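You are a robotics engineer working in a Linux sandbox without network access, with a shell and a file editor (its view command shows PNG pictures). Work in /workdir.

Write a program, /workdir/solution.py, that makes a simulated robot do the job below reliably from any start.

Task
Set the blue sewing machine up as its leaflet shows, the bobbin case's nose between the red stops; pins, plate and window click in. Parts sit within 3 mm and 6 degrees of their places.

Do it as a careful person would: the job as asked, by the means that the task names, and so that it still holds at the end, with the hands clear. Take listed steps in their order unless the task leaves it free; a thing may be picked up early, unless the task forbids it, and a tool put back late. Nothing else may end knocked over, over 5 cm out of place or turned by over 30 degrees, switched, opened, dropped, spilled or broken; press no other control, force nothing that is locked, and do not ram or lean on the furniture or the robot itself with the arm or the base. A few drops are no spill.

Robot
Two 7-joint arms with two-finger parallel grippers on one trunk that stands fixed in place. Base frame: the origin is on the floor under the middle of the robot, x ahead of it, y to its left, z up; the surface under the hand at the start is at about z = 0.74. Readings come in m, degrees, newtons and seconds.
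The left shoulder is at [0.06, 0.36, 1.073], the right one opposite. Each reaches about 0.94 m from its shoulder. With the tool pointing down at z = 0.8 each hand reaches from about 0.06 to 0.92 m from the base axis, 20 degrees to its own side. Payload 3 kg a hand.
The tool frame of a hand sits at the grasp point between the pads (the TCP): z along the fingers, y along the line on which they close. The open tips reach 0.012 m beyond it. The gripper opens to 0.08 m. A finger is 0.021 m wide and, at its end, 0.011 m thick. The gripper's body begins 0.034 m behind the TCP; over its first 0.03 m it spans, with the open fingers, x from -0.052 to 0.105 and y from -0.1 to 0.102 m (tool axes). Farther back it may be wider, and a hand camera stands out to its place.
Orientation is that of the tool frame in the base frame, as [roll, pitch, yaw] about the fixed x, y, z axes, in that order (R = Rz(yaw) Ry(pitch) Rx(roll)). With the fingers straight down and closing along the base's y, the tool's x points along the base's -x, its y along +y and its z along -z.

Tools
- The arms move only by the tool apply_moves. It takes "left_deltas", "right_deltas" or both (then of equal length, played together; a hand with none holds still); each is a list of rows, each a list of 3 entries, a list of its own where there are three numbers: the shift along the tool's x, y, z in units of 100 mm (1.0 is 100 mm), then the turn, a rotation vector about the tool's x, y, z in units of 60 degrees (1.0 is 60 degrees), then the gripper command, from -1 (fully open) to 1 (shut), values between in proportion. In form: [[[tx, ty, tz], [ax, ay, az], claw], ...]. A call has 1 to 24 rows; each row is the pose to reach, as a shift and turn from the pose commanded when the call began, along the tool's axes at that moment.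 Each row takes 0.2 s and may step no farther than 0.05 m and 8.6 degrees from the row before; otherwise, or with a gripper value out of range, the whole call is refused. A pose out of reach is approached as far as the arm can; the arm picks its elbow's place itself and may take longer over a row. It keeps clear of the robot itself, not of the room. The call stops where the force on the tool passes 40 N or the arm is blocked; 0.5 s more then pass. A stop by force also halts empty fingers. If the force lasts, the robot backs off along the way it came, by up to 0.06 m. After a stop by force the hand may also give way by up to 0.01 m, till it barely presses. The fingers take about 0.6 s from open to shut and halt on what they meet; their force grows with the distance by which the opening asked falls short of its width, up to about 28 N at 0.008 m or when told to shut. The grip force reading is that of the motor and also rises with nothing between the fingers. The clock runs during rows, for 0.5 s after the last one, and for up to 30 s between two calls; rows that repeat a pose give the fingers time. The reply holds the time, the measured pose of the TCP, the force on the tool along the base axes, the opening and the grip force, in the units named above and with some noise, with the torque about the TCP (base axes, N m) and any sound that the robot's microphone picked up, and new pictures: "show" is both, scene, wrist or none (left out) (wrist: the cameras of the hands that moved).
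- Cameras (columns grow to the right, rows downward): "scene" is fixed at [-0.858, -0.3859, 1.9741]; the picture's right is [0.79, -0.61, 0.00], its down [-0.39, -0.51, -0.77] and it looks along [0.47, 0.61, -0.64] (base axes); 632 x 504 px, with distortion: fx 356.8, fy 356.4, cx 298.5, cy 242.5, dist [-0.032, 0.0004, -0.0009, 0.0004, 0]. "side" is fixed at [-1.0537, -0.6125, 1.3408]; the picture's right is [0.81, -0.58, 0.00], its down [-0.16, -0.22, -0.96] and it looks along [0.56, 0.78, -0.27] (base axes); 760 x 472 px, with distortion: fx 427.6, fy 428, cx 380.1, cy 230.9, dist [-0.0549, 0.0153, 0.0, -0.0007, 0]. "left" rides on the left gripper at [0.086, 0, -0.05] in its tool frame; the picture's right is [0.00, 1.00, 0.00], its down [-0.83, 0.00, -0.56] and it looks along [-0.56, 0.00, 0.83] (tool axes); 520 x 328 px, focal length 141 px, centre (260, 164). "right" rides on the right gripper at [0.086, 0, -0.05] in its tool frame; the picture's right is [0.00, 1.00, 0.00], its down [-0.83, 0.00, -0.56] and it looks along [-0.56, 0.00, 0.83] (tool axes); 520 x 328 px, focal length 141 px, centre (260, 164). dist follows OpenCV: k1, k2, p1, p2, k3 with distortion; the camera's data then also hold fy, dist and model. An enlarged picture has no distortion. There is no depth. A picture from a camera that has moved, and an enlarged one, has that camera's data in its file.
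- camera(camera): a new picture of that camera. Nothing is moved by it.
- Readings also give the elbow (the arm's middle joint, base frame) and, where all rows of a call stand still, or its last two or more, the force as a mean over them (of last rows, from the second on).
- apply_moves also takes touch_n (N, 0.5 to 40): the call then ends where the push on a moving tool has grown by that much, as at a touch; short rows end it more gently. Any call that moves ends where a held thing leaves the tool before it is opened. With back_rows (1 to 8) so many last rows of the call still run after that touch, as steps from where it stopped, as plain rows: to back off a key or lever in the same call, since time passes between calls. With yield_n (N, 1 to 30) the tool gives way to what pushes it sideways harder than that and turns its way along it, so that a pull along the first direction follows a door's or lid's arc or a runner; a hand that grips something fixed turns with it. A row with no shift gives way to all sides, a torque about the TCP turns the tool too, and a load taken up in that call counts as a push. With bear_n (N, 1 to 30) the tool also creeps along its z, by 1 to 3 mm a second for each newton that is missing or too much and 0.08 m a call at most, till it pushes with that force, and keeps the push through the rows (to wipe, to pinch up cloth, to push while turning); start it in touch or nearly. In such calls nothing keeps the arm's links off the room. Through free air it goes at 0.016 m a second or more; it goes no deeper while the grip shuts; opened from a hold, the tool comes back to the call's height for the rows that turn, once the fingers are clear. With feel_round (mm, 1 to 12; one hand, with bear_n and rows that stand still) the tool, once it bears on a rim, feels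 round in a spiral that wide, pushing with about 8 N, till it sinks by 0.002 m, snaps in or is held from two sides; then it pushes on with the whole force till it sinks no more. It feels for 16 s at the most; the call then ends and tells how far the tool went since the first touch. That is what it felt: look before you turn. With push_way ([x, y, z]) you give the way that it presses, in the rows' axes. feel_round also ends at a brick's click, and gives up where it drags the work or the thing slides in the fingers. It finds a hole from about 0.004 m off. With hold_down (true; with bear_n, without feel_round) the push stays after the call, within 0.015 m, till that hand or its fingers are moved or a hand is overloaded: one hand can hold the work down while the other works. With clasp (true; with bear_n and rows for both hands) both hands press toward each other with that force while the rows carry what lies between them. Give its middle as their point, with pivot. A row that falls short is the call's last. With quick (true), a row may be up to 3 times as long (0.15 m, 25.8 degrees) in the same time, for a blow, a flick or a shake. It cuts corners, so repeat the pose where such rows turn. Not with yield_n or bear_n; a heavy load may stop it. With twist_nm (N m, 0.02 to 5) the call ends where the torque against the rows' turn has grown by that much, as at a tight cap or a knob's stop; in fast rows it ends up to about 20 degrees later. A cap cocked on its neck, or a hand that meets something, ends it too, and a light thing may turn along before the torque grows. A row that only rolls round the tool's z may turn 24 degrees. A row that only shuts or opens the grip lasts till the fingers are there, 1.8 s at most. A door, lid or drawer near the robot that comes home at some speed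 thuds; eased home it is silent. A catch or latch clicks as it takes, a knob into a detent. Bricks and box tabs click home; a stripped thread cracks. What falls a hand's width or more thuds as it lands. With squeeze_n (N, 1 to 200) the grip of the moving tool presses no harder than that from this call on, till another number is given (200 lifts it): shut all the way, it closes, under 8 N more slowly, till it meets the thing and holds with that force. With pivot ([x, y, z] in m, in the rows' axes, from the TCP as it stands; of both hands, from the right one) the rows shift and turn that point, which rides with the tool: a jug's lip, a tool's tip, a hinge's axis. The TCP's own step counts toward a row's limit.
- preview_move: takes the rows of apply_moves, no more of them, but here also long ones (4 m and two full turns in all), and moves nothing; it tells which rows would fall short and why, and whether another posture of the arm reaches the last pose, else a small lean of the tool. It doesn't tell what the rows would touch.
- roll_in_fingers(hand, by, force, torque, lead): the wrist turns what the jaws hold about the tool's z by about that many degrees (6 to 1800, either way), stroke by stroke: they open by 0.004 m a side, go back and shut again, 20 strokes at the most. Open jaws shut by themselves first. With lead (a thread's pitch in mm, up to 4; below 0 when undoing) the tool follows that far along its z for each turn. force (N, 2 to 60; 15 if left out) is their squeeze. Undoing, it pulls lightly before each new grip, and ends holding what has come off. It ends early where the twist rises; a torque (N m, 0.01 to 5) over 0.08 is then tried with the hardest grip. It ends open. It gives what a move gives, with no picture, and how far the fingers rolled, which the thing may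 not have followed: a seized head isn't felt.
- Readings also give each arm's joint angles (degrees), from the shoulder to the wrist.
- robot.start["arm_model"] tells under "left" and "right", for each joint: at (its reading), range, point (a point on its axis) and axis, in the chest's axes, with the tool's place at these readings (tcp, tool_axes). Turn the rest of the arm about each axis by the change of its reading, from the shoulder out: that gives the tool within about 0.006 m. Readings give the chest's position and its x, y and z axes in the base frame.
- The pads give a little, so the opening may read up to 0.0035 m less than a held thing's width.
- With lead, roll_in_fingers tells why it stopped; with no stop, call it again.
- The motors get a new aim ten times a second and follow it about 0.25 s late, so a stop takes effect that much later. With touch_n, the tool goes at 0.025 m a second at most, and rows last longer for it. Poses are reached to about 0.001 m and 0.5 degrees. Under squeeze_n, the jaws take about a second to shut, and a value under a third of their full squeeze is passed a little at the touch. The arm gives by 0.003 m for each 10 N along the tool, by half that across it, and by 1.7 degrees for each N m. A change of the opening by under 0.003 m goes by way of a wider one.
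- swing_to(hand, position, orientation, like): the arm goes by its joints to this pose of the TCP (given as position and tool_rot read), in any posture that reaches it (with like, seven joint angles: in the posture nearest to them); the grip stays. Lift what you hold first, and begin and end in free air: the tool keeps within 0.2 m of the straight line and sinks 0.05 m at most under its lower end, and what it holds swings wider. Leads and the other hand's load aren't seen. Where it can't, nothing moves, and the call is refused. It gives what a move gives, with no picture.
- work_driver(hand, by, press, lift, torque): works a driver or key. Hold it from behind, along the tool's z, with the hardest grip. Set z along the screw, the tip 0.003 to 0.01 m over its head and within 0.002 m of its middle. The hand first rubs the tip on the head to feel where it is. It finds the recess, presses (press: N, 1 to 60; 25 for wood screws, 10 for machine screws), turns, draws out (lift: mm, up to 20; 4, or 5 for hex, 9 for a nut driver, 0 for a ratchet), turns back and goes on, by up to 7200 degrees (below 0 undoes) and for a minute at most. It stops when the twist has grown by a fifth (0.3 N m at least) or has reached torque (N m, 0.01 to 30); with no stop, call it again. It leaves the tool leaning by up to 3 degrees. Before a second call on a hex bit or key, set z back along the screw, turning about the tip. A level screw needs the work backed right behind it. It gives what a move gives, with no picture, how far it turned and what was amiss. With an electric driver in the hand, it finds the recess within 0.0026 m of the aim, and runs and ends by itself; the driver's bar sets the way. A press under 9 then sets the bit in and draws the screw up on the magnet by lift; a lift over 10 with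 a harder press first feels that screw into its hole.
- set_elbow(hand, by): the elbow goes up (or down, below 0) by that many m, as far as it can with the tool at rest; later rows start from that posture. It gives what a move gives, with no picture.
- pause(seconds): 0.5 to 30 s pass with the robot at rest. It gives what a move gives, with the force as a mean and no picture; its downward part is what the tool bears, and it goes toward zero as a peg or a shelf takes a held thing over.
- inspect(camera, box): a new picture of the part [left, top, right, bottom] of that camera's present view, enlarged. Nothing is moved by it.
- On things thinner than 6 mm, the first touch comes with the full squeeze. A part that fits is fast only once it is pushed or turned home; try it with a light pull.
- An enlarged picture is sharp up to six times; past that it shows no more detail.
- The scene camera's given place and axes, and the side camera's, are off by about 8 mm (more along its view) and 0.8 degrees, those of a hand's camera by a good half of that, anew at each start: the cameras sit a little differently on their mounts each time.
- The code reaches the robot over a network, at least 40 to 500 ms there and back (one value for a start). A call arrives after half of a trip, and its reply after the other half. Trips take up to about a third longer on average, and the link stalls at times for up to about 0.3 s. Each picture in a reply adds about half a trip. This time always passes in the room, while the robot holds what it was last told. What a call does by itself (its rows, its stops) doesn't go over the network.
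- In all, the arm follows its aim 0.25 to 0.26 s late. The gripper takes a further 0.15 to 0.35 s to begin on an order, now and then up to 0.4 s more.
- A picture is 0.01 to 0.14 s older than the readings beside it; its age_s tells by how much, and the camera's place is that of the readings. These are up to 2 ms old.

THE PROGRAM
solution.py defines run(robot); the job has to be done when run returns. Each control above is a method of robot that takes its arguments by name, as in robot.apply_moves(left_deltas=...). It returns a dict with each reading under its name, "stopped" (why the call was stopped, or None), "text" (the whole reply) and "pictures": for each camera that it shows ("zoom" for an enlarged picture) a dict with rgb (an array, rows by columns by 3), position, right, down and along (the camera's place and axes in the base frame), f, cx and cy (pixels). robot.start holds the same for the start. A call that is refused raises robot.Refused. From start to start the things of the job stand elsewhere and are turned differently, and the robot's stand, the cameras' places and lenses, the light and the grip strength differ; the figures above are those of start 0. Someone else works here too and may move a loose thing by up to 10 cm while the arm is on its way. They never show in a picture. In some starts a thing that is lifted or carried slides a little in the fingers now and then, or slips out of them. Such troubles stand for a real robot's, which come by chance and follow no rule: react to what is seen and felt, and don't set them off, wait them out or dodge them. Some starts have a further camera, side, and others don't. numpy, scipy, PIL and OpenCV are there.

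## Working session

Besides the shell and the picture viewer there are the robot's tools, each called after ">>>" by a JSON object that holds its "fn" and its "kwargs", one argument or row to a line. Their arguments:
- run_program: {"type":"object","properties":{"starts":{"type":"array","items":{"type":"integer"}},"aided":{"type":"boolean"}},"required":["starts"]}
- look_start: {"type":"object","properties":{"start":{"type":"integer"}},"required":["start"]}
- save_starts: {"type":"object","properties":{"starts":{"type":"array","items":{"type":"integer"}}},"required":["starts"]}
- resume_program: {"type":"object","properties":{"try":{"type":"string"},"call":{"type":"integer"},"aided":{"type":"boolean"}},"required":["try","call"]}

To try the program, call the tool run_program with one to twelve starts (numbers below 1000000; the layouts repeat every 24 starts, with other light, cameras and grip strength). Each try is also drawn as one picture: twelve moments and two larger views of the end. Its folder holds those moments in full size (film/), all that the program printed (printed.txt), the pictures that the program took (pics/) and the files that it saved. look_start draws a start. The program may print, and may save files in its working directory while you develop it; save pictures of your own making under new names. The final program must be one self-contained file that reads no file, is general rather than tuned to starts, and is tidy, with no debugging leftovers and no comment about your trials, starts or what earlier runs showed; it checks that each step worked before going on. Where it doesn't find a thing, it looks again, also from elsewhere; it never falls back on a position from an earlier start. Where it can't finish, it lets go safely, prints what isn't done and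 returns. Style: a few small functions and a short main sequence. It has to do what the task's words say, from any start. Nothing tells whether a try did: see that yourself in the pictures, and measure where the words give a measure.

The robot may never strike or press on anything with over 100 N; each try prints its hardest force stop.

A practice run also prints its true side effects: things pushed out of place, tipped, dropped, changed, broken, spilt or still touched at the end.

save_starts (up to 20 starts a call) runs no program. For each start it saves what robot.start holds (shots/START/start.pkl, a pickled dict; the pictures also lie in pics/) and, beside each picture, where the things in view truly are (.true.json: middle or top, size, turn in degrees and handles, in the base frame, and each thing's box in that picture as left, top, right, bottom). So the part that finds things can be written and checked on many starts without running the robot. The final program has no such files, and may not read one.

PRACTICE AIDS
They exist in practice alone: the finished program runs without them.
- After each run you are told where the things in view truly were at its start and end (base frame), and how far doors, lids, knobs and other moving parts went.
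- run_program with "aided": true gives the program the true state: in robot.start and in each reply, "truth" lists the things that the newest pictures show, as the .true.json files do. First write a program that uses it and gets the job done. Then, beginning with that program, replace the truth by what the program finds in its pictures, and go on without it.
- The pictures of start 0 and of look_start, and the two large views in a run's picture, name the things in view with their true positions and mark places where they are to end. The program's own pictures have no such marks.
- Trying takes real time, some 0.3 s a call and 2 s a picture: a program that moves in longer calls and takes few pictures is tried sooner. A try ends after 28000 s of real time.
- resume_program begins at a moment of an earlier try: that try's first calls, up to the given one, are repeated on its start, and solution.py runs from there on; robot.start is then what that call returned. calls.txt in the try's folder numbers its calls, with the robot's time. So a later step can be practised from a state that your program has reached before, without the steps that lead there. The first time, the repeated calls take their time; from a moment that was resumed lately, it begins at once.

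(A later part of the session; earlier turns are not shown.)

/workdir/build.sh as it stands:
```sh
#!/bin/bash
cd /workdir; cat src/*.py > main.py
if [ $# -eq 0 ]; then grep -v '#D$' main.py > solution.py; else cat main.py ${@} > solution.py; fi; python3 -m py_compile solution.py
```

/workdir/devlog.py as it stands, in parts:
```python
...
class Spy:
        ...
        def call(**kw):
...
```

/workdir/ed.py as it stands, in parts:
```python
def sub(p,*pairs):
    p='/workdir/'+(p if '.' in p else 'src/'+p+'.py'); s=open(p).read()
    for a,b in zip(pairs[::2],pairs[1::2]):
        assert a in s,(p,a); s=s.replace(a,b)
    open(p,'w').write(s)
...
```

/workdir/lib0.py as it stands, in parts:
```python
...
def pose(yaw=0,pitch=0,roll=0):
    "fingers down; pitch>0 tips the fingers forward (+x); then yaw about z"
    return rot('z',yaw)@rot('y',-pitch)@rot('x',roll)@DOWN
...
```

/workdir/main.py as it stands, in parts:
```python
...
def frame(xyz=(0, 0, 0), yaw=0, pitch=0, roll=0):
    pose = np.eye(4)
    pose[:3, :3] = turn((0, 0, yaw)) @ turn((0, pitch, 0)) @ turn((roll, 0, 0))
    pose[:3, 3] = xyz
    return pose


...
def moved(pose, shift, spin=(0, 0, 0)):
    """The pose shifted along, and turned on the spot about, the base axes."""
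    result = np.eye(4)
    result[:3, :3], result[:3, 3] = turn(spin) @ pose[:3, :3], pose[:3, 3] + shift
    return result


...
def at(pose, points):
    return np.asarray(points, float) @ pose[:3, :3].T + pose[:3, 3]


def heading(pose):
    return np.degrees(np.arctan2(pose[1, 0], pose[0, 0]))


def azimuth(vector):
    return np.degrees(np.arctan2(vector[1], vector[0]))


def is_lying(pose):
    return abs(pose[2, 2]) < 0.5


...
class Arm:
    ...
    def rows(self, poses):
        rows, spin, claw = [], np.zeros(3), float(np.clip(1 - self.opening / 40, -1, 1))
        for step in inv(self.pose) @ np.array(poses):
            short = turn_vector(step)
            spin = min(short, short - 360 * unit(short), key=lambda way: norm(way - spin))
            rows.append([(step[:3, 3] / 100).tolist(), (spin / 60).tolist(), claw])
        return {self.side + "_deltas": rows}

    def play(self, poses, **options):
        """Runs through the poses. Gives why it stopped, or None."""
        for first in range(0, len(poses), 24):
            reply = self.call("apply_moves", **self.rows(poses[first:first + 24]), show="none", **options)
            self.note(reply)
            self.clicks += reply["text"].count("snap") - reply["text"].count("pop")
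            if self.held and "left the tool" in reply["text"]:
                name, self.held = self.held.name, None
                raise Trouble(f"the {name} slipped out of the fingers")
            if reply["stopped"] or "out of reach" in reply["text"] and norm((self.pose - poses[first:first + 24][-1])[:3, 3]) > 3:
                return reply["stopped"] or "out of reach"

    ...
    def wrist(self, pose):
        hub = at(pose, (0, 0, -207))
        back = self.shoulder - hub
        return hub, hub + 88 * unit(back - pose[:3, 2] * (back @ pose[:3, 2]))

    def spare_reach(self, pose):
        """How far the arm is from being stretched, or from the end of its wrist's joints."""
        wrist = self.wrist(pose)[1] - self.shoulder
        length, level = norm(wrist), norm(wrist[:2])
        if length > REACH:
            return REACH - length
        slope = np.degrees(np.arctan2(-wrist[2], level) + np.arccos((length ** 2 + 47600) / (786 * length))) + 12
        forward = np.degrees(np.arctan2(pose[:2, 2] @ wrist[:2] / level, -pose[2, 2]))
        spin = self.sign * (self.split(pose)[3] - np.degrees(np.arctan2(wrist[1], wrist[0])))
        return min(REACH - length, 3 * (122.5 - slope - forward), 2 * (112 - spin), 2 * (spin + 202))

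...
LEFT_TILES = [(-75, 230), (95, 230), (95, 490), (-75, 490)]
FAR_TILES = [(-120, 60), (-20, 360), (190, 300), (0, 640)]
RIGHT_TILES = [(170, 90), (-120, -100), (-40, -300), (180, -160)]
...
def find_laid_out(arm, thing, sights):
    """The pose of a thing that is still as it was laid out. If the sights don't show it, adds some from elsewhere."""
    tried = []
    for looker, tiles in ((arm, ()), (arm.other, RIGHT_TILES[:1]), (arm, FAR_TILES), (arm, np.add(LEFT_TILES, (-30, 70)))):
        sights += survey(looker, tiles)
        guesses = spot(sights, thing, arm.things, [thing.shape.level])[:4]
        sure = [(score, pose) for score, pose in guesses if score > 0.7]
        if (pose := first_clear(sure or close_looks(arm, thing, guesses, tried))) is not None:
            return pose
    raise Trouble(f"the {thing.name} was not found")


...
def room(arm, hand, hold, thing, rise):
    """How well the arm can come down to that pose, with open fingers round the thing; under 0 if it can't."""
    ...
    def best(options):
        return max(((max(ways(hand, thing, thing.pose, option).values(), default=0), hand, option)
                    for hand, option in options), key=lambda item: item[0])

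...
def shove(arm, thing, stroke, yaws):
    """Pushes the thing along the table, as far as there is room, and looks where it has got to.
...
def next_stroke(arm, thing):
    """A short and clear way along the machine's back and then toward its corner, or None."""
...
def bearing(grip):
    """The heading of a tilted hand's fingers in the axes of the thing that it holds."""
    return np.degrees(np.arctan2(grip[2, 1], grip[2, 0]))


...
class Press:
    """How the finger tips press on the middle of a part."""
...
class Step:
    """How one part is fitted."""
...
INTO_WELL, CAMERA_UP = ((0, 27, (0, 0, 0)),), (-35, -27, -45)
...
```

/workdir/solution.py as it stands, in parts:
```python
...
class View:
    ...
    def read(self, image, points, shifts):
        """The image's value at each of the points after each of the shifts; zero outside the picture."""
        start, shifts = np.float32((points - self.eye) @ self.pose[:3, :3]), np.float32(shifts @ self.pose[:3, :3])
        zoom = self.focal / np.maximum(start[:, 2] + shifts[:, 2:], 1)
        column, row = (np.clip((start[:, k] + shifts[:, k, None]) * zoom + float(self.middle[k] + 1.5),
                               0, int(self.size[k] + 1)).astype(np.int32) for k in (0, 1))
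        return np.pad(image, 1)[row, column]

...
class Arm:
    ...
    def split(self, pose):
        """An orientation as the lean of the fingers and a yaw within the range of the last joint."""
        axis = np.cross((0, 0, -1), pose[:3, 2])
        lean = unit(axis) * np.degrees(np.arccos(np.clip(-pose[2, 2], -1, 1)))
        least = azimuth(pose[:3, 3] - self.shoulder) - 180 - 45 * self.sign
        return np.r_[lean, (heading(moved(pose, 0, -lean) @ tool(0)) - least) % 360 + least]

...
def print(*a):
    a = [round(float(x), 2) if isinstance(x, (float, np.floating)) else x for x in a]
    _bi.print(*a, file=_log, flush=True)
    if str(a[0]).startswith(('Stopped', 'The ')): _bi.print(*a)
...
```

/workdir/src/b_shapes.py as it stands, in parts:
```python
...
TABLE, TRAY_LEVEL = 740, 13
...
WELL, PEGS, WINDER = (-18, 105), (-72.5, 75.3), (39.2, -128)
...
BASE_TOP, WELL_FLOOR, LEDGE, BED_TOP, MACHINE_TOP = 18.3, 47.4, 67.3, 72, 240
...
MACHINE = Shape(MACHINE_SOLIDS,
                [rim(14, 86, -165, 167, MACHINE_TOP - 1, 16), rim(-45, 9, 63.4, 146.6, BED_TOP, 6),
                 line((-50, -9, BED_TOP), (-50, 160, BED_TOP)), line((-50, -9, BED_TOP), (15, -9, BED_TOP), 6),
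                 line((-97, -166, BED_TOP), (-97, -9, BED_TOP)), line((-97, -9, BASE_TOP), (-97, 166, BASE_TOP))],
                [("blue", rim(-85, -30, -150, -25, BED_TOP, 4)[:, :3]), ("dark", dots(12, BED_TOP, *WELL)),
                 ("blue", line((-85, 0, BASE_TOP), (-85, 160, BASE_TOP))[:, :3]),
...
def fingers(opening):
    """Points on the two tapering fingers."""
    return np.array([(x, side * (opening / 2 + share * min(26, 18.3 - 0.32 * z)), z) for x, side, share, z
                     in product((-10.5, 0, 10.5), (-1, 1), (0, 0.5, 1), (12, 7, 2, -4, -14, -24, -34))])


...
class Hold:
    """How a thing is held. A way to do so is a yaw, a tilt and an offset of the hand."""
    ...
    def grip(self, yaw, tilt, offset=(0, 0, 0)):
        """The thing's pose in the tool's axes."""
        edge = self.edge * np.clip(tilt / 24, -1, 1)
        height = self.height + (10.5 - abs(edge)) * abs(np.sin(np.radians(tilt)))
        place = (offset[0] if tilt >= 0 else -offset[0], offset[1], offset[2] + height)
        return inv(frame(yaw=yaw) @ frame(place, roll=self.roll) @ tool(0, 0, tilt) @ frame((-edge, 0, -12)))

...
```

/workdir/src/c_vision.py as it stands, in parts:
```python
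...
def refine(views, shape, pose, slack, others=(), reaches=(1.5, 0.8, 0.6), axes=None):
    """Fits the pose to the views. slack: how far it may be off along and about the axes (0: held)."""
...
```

```bash
cd /workdir; cat src/g_steps.py src/h_main.py devlog.py d1.py
```

```text
# ---------------------------------------------------------------- the steps

@dataclass
class Step:
    """How one part is fitted."""
    name: str
    side: str
    seat: tuple           # in the machine's axes
    hold: Hold
    entry: float          # how high above the seat the part must come in
    leave: float          # and where the fingers let it go,
    gap: float            # opening this far a side
    ways: tuple = ()      # the ways to hold it there; if none are given, any that have room
    lean: float = 0       # of the part as it goes in
    shy: float = 0        # how far toward the robot it keeps on the way in
    press: Press = None
    clicks: bool = False
    inside: str = ""      # the part on which it is centred


INTO_WELL, CAMERA_UP = ((0, 27, (0, 0, 0)),), (-35, -27, -45)
ON_FELT = MACHINE_TOP + 4
PIN_BY_TOP = Hold(6, 79, (40, 30), gap=8)
PIN_BY_FOOT = Hold(6, 26, (60,), offsets=((5, 0, 0),))
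LYING_PIN = Hold(6, 72, (-90, -82, -75), offsets=((2.7, 0, 0),), edge=-10.5)
PIN_PRESS = Press(94, tilt=10, sway=(1, 1, 0))
PLATE_ENDS = (0, 28, 0), (0, -28, 0)      # one finger in the plate's hole, the other on its short edge
FELT_BY_RIM = Hold(46, 0.3, (0, -5, -10), gap=4)
STEPS = [
    Step("hook", "left", (*WELL, WELL_FLOOR), Hold(42, 4.5, (27,), gap=4), 18, 9.5, 1.5, INTO_WELL,
         shy=2.5, press=Press(10, 14, drag=(-4, 0))),
    Step("bobbin case", "left", (*WELL, WELL_FLOOR + 4),
         Hold(30, 4.3, (27,), tuple(a + b for a in (0, 180) for b in range(-45, 46, 15)), gap=4, edge=5), 11, 3.2, 2.5, INTO_WELL,
         press=Press(10.6, 8, sway=(2, 2, 12))),
    Step("wound bobbin", "left", (*WELL, WELL_FLOOR + 6.8), Hold(20.4, 3.8, (27,), edge=5), 11, 4.3, 3, INTO_WELL,
         press=Press(11.2), inside="bobbin case"),
    Step("plate", "left", (*WELL, LEDGE), Hold(25, 0.5, (27,), (0, 180), PLATE_ENDS, 4, rise=25), 9, 5.3, 2,
         tuple((0, 27, end) for end in PLATE_ENDS), press=Press(5, 36, sway=(2.5, 0, 0), drag=(0, 3.5)), clicks=True),
    Step("window", "left", (*WELL, LEDGE + 2.5), Hold(22, 3, (27,), (0, 180), edge=5), 6, 2.5, 4, INTO_WELL,
         press=Press(10, tilt=33), clicks=True),
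    # The attachment leans forward, or the hand would meet the machine's arm.
    Step("attachment", "left", (*PEGS, BASE_TOP + 1.7), Hold(42.3, 42.6, (0, 10), (90, 270), ((30, 0, 0), (40, 0, 0))),
         14, 6, 12, ((270, 10, (40, 0, 0)), (270, 0, (30, 0, 0))), lean=10, press=Press(51.9)),
    Step("right pin", "right", (*RIGHT_HOLE, MACHINE_TOP - 18), PIN_BY_FOOT, 21, 3, 6, press=PIN_PRESS, clicks=True),
    Step("left pin", "right", (*LEFT_HOLE, MACHINE_TOP - 18), PIN_BY_FOOT, 21, 3, 6, press=PIN_PRESS, clicks=True),
    Step("left felt", "right", (*LEFT_HOLE, MACHINE_TOP), FELT_BY_RIM, 79, 35, 4),
    Step("right felt", "right", (*RIGHT_HOLE, MACHINE_TOP), FELT_BY_RIM, 79, 35, 4),
    Step("spool", "right", (*RIGHT_HOLE, ON_FELT), Hold(27, 30, CAMERA_UP), 75, 1, 4),
    Step("cone", "right", (*LEFT_HOLE, ON_FELT), Hold(28, 75, CAMERA_UP), 75, 1, 4),
    Step("bare bobbin", "right", (*WINDER, MACHINE_TOP + 2.8), Hold(20.4, 2.4, CAMERA_UP), 19, 1, 4,
         press=Press(12, 10, yaw=60, sway=(1, 1, 0))),
    Step("spool holder", "right", (*RIGHT_HOLE, ON_FELT + 56.5), Hold(16, 3.9, CAMERA_UP), 18.5, 1, 4)]


def ways_in(arm, part, step, seat, hold):
    """The ways in which the arm can hold the part as it goes to its seat."""
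    return dict.fromkeys(step.ways, 12) or ways(arm, part, raised(seat, step.leave + 8), hold,
                                                step.entry + 10 - step.leave)


def take_pin(arm, pin, step, seat):
    """The handier hand takes the pin by its top. If that is the other hand, this one takes it over near its foot."""
    _, helper, by_top = handiest(arm.other, pin, PIN_BY_TOP)
    there = ways_in(arm, pin, step, seat, by_top) if helper is arm else ways(helper, pin, pin.pose, by_top)
    if not pick(helper, pin, by_top, there):
        raise Trouble(f"neither hand can get at the {pin.name}")
    if helper is not arm:
        there = ways_in(arm, pin, step, seat, step.hold)
        hand_over(helper, step.hold, step.hold.grip(*max(there, key=there.get)))


def bring(arm, part, step, seat):
    """Fetches the part and lets it go at its seat."""
    if part.shape is PIN and not is_lying(part.pose):
        take_pin(arm, part, step, seat)
    else:
        hold = LYING_PIN if part.shape is PIN else step.hold
        fetch(arm, part, hold, ways_in(arm, part, step, seat, hold))
    lower(arm, seat @ frame((-step.lean / 10, 0, 0), pitch=-step.lean), step.entry, step.leave, step.shy)
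    let_go(arm, seat, step.gap, max(step.entry, part.shape.height) - step.hold.height - step.leave + 12)


def is_at(part, seat, within):
    """Whether the part is that near to its seat, and turned like it."""
    period = part.shape.period
    error = (heading(inv(seat) @ part.pose) + period / 2) % period - period / 2 if period else 0
    x, y, z = (part.pose - seat)[:3, 3]
    return max(np.hypot(x, y), abs(z) / 3, abs(error) / 4) < within and part.pose[2, 2] > 0.99


def finish(arm, part, step, seat, clicks):
    """Makes sure that the part is home, by pressing on it, by a look or both."""
    if step.press and not (step.clicks and arm.clicks > clicks):
        press(arm, part, seat, step.press, clicks + step.clicks)
        part.pose = seat
    if part.shape is CASE:
        face(arm, part, arm.pose)
    if part.shape is CASE or not step.press:
        look_at(arm, part, 5)
        if not is_at(part, seat, 2):
            raise Trouble(f"the {part.name} does not sit right")


# ---------------------------------------------------------------- the main sequence

def set_aside(arm):
    """Sets the held thing down on a free place of the table; a pin is laid down."""
    posture = frame(yaw=heading(arm.held.pose))
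    if arm.held.shape is PIN:
        posture = raised(PIN.postures[1], 14) @ frame(yaw=-bearing(arm.grip))
    for place, yaw in product(islice(free_places(arm.things, arm.held, [posture]), 8), (0, 45, -45, 90, -90, 180)):
        place = arm.held.shape.turned(place, yaw)
        hand = place @ inv(arm.grip)
        if arm.clearance(hand) > 2 and arm.travel(raised(hand, 25), [hand]):
            return put_down(arm, place)
    raise Trouble(f"there is no place to set the {arm.held.name} down")


def withdraw(arm):
    """Empties the hand and parks it."""
    if arm.held and arm.width < 2:
        arm.held = None
    arm.back_off()
    if arm.held:
        set_aside(arm)
    arm.park()


def recover(arm, trouble, *things):
    print(f"Trying again: {trouble}.")
    withdraw(arm)
    withdraw(arm.other)
    for thing in things:
        find_again(arm, thing)


def prepare(action, arm, *things):
    """Does something to the things that makes a later step possible; tries again if it goes wrong."""
    for _ in range(3):
        try:
            return action(arm, *things)
        except Trouble as trouble:
            recover(arm, trouble, *things[::-1])


def carry_out(arm, part, step, seat):
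    """Does one step. If something goes wrong, finds the part anew and tries again."""
    clicks, refit, part.seat = arm.clicks, False, seat
    for _ in range(7):
        try:
            if refit or not is_at(part, seat, 4 if step.press else 2):
                refit = False
                bring(arm, part, step, seat)
            refit = True
            return finish(arm, part, step, seat, clicks)
        except Trouble as trouble:
            recover(arm, trouble, part)
    raise Trouble(f"the {part.name} could not be fitted")


def seat_of(step, parts):
    seat = parts["machine"].pose @ frame(step.seat)
    return moved(seat, (parts[step.inside].pose - seat)[:3, 3] * (1, 1, 0)) if step.inside else seat


def run(robot):
    things, steps = [], list(STEPS)
    arms = {side: Arm(robot, side, things) for side in ("left", "right")}
    arms["left"].other, arms["right"].other = arms["right"], arms["left"]
    try:
        parts = find_parts(arms["left"], arms["right"])
        prepare(clear_well, arms["left"], parts["cone"])
        for step in STEPS:
            if step.name == "right pin":
                prepare(push_out, arms["right"], parts["spool"], parts["cone"])
            carry_out(arms[step.side], parts[step.name], step, seat_of(step, parts))
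            steps.remove(step)
    except Trouble as trouble:
        print(f"Stopped: {trouble}. Not fitted: {', '.join(step.name for step in steps)}.")
    for arm in arms.values():
        try:
            withdraw(arm)
        except Trouble as trouble:
            print(f"The {arm.side} hand stays where it is: {trouble}.")
import pickle as _pk, time as _time, builtins as _bi, traceback as _tb
np.set_printoptions(suppress=True, linewidth=170, precision=2)
_log = open('log.txt', 'w')
def print(*a):
    a = [round(float(x), 2) if isinstance(x, (float, np.floating)) else x for x in a]
    _bi.print(*a, file=_log, flush=True)
    if str(a[0]).startswith(('Stopped', 'The ')): _bi.print(*a)
class Spy:
    "logs every picture with its readings"
    def __init__(s, r, n=0): s.r, s.n, s.start, s.Refused, s.last = r, n, r.start, r.Refused, r.start
    def __getattr__(s, name):
        def call(**kw):
            rep = getattr(s.r, name)(**kw); s.n += 1
            if 'left_position' in rep: s.last = rep
            for k, p in rep.get('pictures', {}).items():
                arm = ARMS.get(kw.get('camera', k))
                extra = dict(mount=arm.mount, things={t.name: t.pose for t in arm.things}, held=arm.held and arm.held.name) if arm else {}
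                _pk.dump(dict(p, cam=kw.get('camera', k), rep={a: b for a, b in s.last.items() if a != 'pictures'}, truth=rep.get('truth'), **extra), open(f'p{s.n:04d}.pkl', 'wb'))
                print(f'   [{s.n}] pic')
            note = ' / '.join(l for l in rep['text'].split('\n') if not l.startswith(('clock', 'left_', 'right_', 'chest', 'left joints', 'right joints', 'truth', 'stops so far', 'hardest press')))
            if name not in ('inspect', 'camera') and note and not (name == 'preview_move' and 'short' not in note): print(f'   [{s.n}] ' + note.replace('the force on the tool changed by as much as was asked', 'touch').split('; the commanded')[0][:200])
            if 'passed its limit' in rep['text'] or 'blocked' in rep['text']:
                for k in ('left', 'right'):
                    if k + '_deltas' in kw: print('   at', 1000 * np.array(rep[k + '_position']), rep[k + '_tool_rot'], 'F', rep[k + '_force'], 'T', rep[k + '_wrist_torque'], 'J', rep[k + '_joint angles'], 'E', rep[k + '_elbow'])
            return rep
        return call
ARMS = {}
_init = Arm.__init__
def _new(self, robot, side, things): _init(self, robot, side, things); ARMS[side] = self
Arm.__init__ = _new
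def dump(name):
    left, right = ARMS['left'], ARMS['right']; robot = left.robot
    left.robot = right.robot = None
    _pk.dump((left, right, robot.n), open(f"ck_{name.replace(' ', '')}.pkl", "wb"))
    left.robot = right.robot = robot
    print(f"== {name}: call {robot.n}, clock {robot.last['clock']:.0f}, cpu {_time.process_time():.0f}")
def restore(path, robot):
    left, right, n = _pk.load(open(path, "rb"))
    robot = Spy(robot, n)
    for arm in left, right: arm.robot = robot; arm.note(robot.start); ARMS[arm.side] = arm
    return left, right, {t.name: t for t in left.things}
import sys as _sys, types as _types
_m = _sys.modules.setdefault('sol', _types.ModuleType('sol'))
for _c in (Arm, Thing, Shape, Hold): _c.__module__ = 'sol'; setattr(_m, _c.__name__, _c)
SHAPES = {k: v for k, v in globals().items() if isinstance(v, Shape)}
Shape.__reduce__ = lambda s: (_shape, ([k for k, v in SHAPES.items() if v is s][0],))
def _shape(k): return SHAPES[k]
_shape.__module__ = 'sol'; _m._shape = _shape
_carry_out, _run = carry_out, run
def carry_out(arm, part, *a):
    dump(part.name); _carry_out(arm, part, *a)
_free = prepare
def prepare(*a):
    dump('push' if a[0] is push_out else 'clear'); _free(*a)
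def run(robot):
    _run(Spy(robot)); dump('end')
def resume(robot, run, name, last=None):
    left, right, T = restore(f"/workdir/runs/{run}/ck_{name.replace(' ', '')}.pkl", robot)
    names = [s.name for s in STEPS]
    try:
        if name == 'push': prepare(push_out, right, T['spool'], T['cone']); name = 'right pin'
        for step in STEPS[names.index(name):names.index(last) + 1 if last else None]:
            carry_out(ARMS[step.side], T[step.name], step, seat_of(step, T))
    except Trouble as trouble: print('Stopped:', trouble)
    withdraw(left); withdraw(right); dump('end')
```

```bash
cd /workdir; cp -r src src_070; awk 'length>120 && !/#D$/ {print FILENAME": "FNR": "$0}' src/*.py; cat ed.py; python3 -m pyflakes --version 2>/dev/null; ./build.sh; python3 - <<'P'
import re,ast
t=open('/workdir/solution.py').read()
tree=ast.parse(t)
names=[]
for n in ast.walk(tree):
    if isinstance(n,(ast.FunctionDef,ast.ClassDef)): names.append(n.name)
for n in tree.body:
    if isinstance(n,ast.Assign):
        for tg in n.targets:
            for m in ast.walk(tg):
                if isinstance(m,ast.Name): names.append(m.id)
    if isinstance(n,(ast.Import,ast.ImportFrom)):
        names+= [a.asname or a.name for a in n.names]
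for nm in names:
    c=len(re.findall(r'\b'+nm+r'\b',t))
    if c<2: print('unused',nm)
print(len(t.split('\n')))
P
```

```text
src/d_arm.py: 50:             if reply["stopped"] or "out of reach" in reply["text"] and norm((self.pose - poses[first:first + 24][-1])[:3, 3]) > 3:
src/d_arm.py: 158:             path.append(max((moved(step, 0, spin) for spin in [(0, 0, 0), *np.eye(3) * 3, *np.eye(3) * -3]), key=margin))
src/e_find.py: 27:         return refine([view], MACHINE, frame((*best[:2, 3], TABLE), heading(best)), (10, 10, 0, 0, 0, 1), reaches=(6, 4))
src/e_find.py: 144:     for looker, tiles in ((arm, ()), (arm.other, RIGHT_TILES[:1]), (arm, FAR_TILES), (arm, np.add(LEFT_TILES, (-30, 70)))):
src/f_handle.py: 7:     gap = np.interp(reach, (-900, 1, 8, 48), (-900, 0, 5, 12)) if at(hand, fingers(opening))[:, 2].min() > TABLE else -50
src/f_handle.py: 17:     rooms = {way: room(arm, pose @ inv(hold.grip(*way)), hold, thing, rise or hold.rise) * (1 - hold.tilts.index(way[1]) / 20)
src/f_handle.py: 158:         return contact @ frame((0, 0, height), 0, pitch, roll) @ frame((-19, 0, 0), yaw - azimuth(ahead)) @ inv(arm.grip)
src/f_handle.py: 208:     while len(trail) < 8 and (stroke := next_stroke(arm, thing)) is not None and (done := shove(arm, thing, stroke, yaws)):
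src/g_steps.py: 33:          Hold(30, 4.3, (27,), tuple(a + b for a in (0, 180) for b in range(-45, 46, 15)), gap=4, edge=5), 11, 3.2, 2.5, INTO_WELL,
def sub(p,*pairs):
    p='/workdir/'+(p if '.' in p else 'src/'+p+'.py'); s=open(p).read()
    for a,b in zip(pairs[::2],pairs[1::2]):
        assert a in s,(p,a); s=s.replace(a,b)
    open(p,'w').write(s)
def redef(p,name,new):
    "replaces a top-level function (or method, if new is indented)"
    import re
    p='/workdir/'+(p if '.' in p else 'src/'+p+'.py'); s=open(p).read(); ind=re.match(' *',name).group()
    m=re.search(r'^'+ind+r'def '+name.strip()+r'\(.*?(?=\n+'+ind+r'\S|\n+\S|\n*\Z)',s,re.S|re.M); assert m,name
    open(p,'w').write(s[:m.start()]+new.strip('\n')+s[m.end():])
1824
```

```bash
cd /workdir; python3 - <<'P'
from ed import *
sub('d_arm',
'''        for first in range(0, len(poses), 24):
            reply = self.call("apply_moves", **self.rows(poses[first:first + 24]), show="none", **options)
''','''        for some in (poses[first:first + 24] for first in range(0, len(poses), 24)):
            reply = self.call("apply_moves", **self.rows(some), show="none", **options)
''',
'''norm((self.pose - poses[first:first + 24][-1])[:3, 3]) > 3:''','''norm((self.pose - some[-1])[:3, 3]) > 3:''',
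'''            path.append(max((moved(step, 0, spin) for spin in [(0, 0, 0), *np.eye(3) * 3, *np.eye(3) * -3]), key=margin))
''','''            spins = [(0, 0, 0), *np.eye(3) * 3, *np.eye(3) * -3]
            path.append(max((moved(step, 0, spin) for spin in spins), key=margin))
''',
'''        spin = self.sign * (self.split(pose)[3] - np.degrees(np.arctan2(wrist[1], wrist[0])))
''','''        spin = self.sign * (self.split(pose)[3] - azimuth(wrist))
''')
sub('a_geo','''def heading(pose):
    return np.degrees(np.arctan2(pose[1, 0], pose[0, 0]))


def azimuth(vector):
    return np.degrees(np.arctan2(vector[1], vector[0]))
''','''def azimuth(vector):
    return np.degrees(np.arctan2(vector[1], vector[0]))


def heading(pose):
    return azimuth(pose[:, 0])
''')
sub('e_find',
'''        return refine([view], MACHINE, frame((*best[:2, 3], TABLE), heading(best)), (10, 10, 0, 0, 0, 1), reaches=(6, 4))
''','''        level = frame((*best[:2, 3], TABLE), heading(best))
        return refine([view], MACHINE, level, (10, 10, 0, 0, 0, 1), reaches=(6, 4))
''',
'''    tried = []
    for looker, tiles in ((arm, ()), (arm.other, RIGHT_TILES[:1]), (arm, FAR_TILES), (arm, np.add(LEFT_TILES, (-30, 70)))):
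''','''    tried, shifted = [], np.add(LEFT_TILES, (-30, 70))
    for looker, tiles in ((arm, ()), (arm.other, RIGHT_TILES[:1]), (arm, FAR_TILES), (arm, shifted)):
''')
sub('f_handle',
'''    gap = np.interp(reach, (-900, 1, 8, 48), (-900, 0, 5, 12)) if at(hand, fingers(opening))[:, 2].min() > TABLE else -50
''','''    meets_table = at(hand, fingers(opening))[:, 2].min() <= TABLE
    gap = -50 if meets_table else np.interp(reach, (-900, 1, 8, 48), (-900, 0, 5, 12))
''',
'''    rooms = {way: room(arm, pose @ inv(hold.grip(*way)), hold, thing, rise or hold.rise) * (1 - hold.tilts.index(way[1]) / 20)
             for way in product(hold.yaws, hold.tilts, hold.offsets)}
    return {way: value for way, value in rooms.items() if value > 0}
''','''    rooms = {way: room(arm, pose @ inv(hold.grip(*way)), hold, thing, rise or hold.rise)
             for way in product(hold.yaws, hold.tilts, hold.offsets)}
    return {way: value * (1 - hold.tilts.index(way[1]) / 20) for way, value in rooms.items() if value > 0}
''',
'''        return contact @ frame((0, 0, height), 0, pitch, roll) @ frame((-19, 0, 0), yaw - azimuth(ahead)) @ inv(arm.grip)
''','''        cone = contact @ frame((0, 0, height), 0, pitch, roll) @ frame((-19, 0, 0), yaw - azimuth(ahead))
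        return cone @ inv(arm.grip)
''',
'''    while len(trail) < 8 and (stroke := next_stroke(arm, thing)) is not None and (done := shove(arm, thing, stroke, yaws)):
        start, yaws = done
''','''    while len(trail) < 8 and (stroke := next_stroke(arm, thing)) is not None:
        if not (done := shove(arm, thing, stroke, yaws)):
            break
        start, yaws = done
''',
'''    return np.degrees(np.arctan2(grip[2, 1], grip[2, 0]))
''','''    return azimuth(grip[2])
''')
sub('g_steps',
'''    Step("bobbin case", "left", (*WELL, WELL_FLOOR + 4),
         Hold(30, 4.3, (27,), tuple(a + b for a in (0, 180) for b in range(-45, 46, 15)), gap=4, edge=5), 11, 3.2, 2.5, INTO_WELL,
         press=Press(10.6, 8, sway=(2, 2, 12))),
''','''    Step("bobbin case", "left", (*WELL, WELL_FLOOR + 4), Hold(30, 4.3, (27,), CLEAR_OF_NOSE, gap=4, edge=5),
         11, 3.2, 2.5, INTO_WELL, press=Press(10.6, 8, sway=(2, 2, 12))),
''',
'''ON_FELT = MACHINE_TOP + 4
''','''ON_FELT = MACHINE_TOP + 4
CLEAR_OF_NOSE = (*range(-45, 46, 15), *range(135, 226, 15))     # the yaws with which the bobbin case can be held
''')
P
awk 'length>120 && !/#D$/ {print FILENAME": "FNR": "$0}' src/*.py; ./build.sh devlog.py d1.py; cat d1.py | head -20
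```

```text
def dump(name):
    left, right = ARMS['left'], ARMS['right']; robot = left.robot
    left.robot = right.robot = None
    _pk.dump((left, right, robot.n), open(f"ck_{name.replace(' ', '')}.pkl", "wb"))
    left.robot = right.robot = robot
    print(f"== {name}: call {robot.n}, clock {robot.last['clock']:.0f}, cpu {_time.process_time():.0f}")
def restore(path, robot):
    left, right, n = _pk.load(open(path, "rb"))
    robot = Spy(robot, n)
    for arm in left, right: arm.robot = robot; arm.note(robot.start); ARMS[arm.side] = arm
    return left, right, {t.name: t for t in left.things}
import sys as _sys, types as _types
_m = _sys.modules.setdefault('sol', _types.ModuleType('sol'))
for _c in (Arm, Thing, Shape, Hold): _c.__module__ = 'sol'; setattr(_m, _c.__name__, _c)
SHAPES = {k: v for k, v in globals().items() if isinstance(v, Shape)}
Shape.__reduce__ = lambda s: (_shape, ([k for k, v in SHAPES.items() if v is s][0],))
def _shape(k): return SHAPES[k]
_shape.__module__ = 'sol'; _m._shape = _shape
_carry_out, _run = carry_out, run
def carry_out(arm, part, *a):
```

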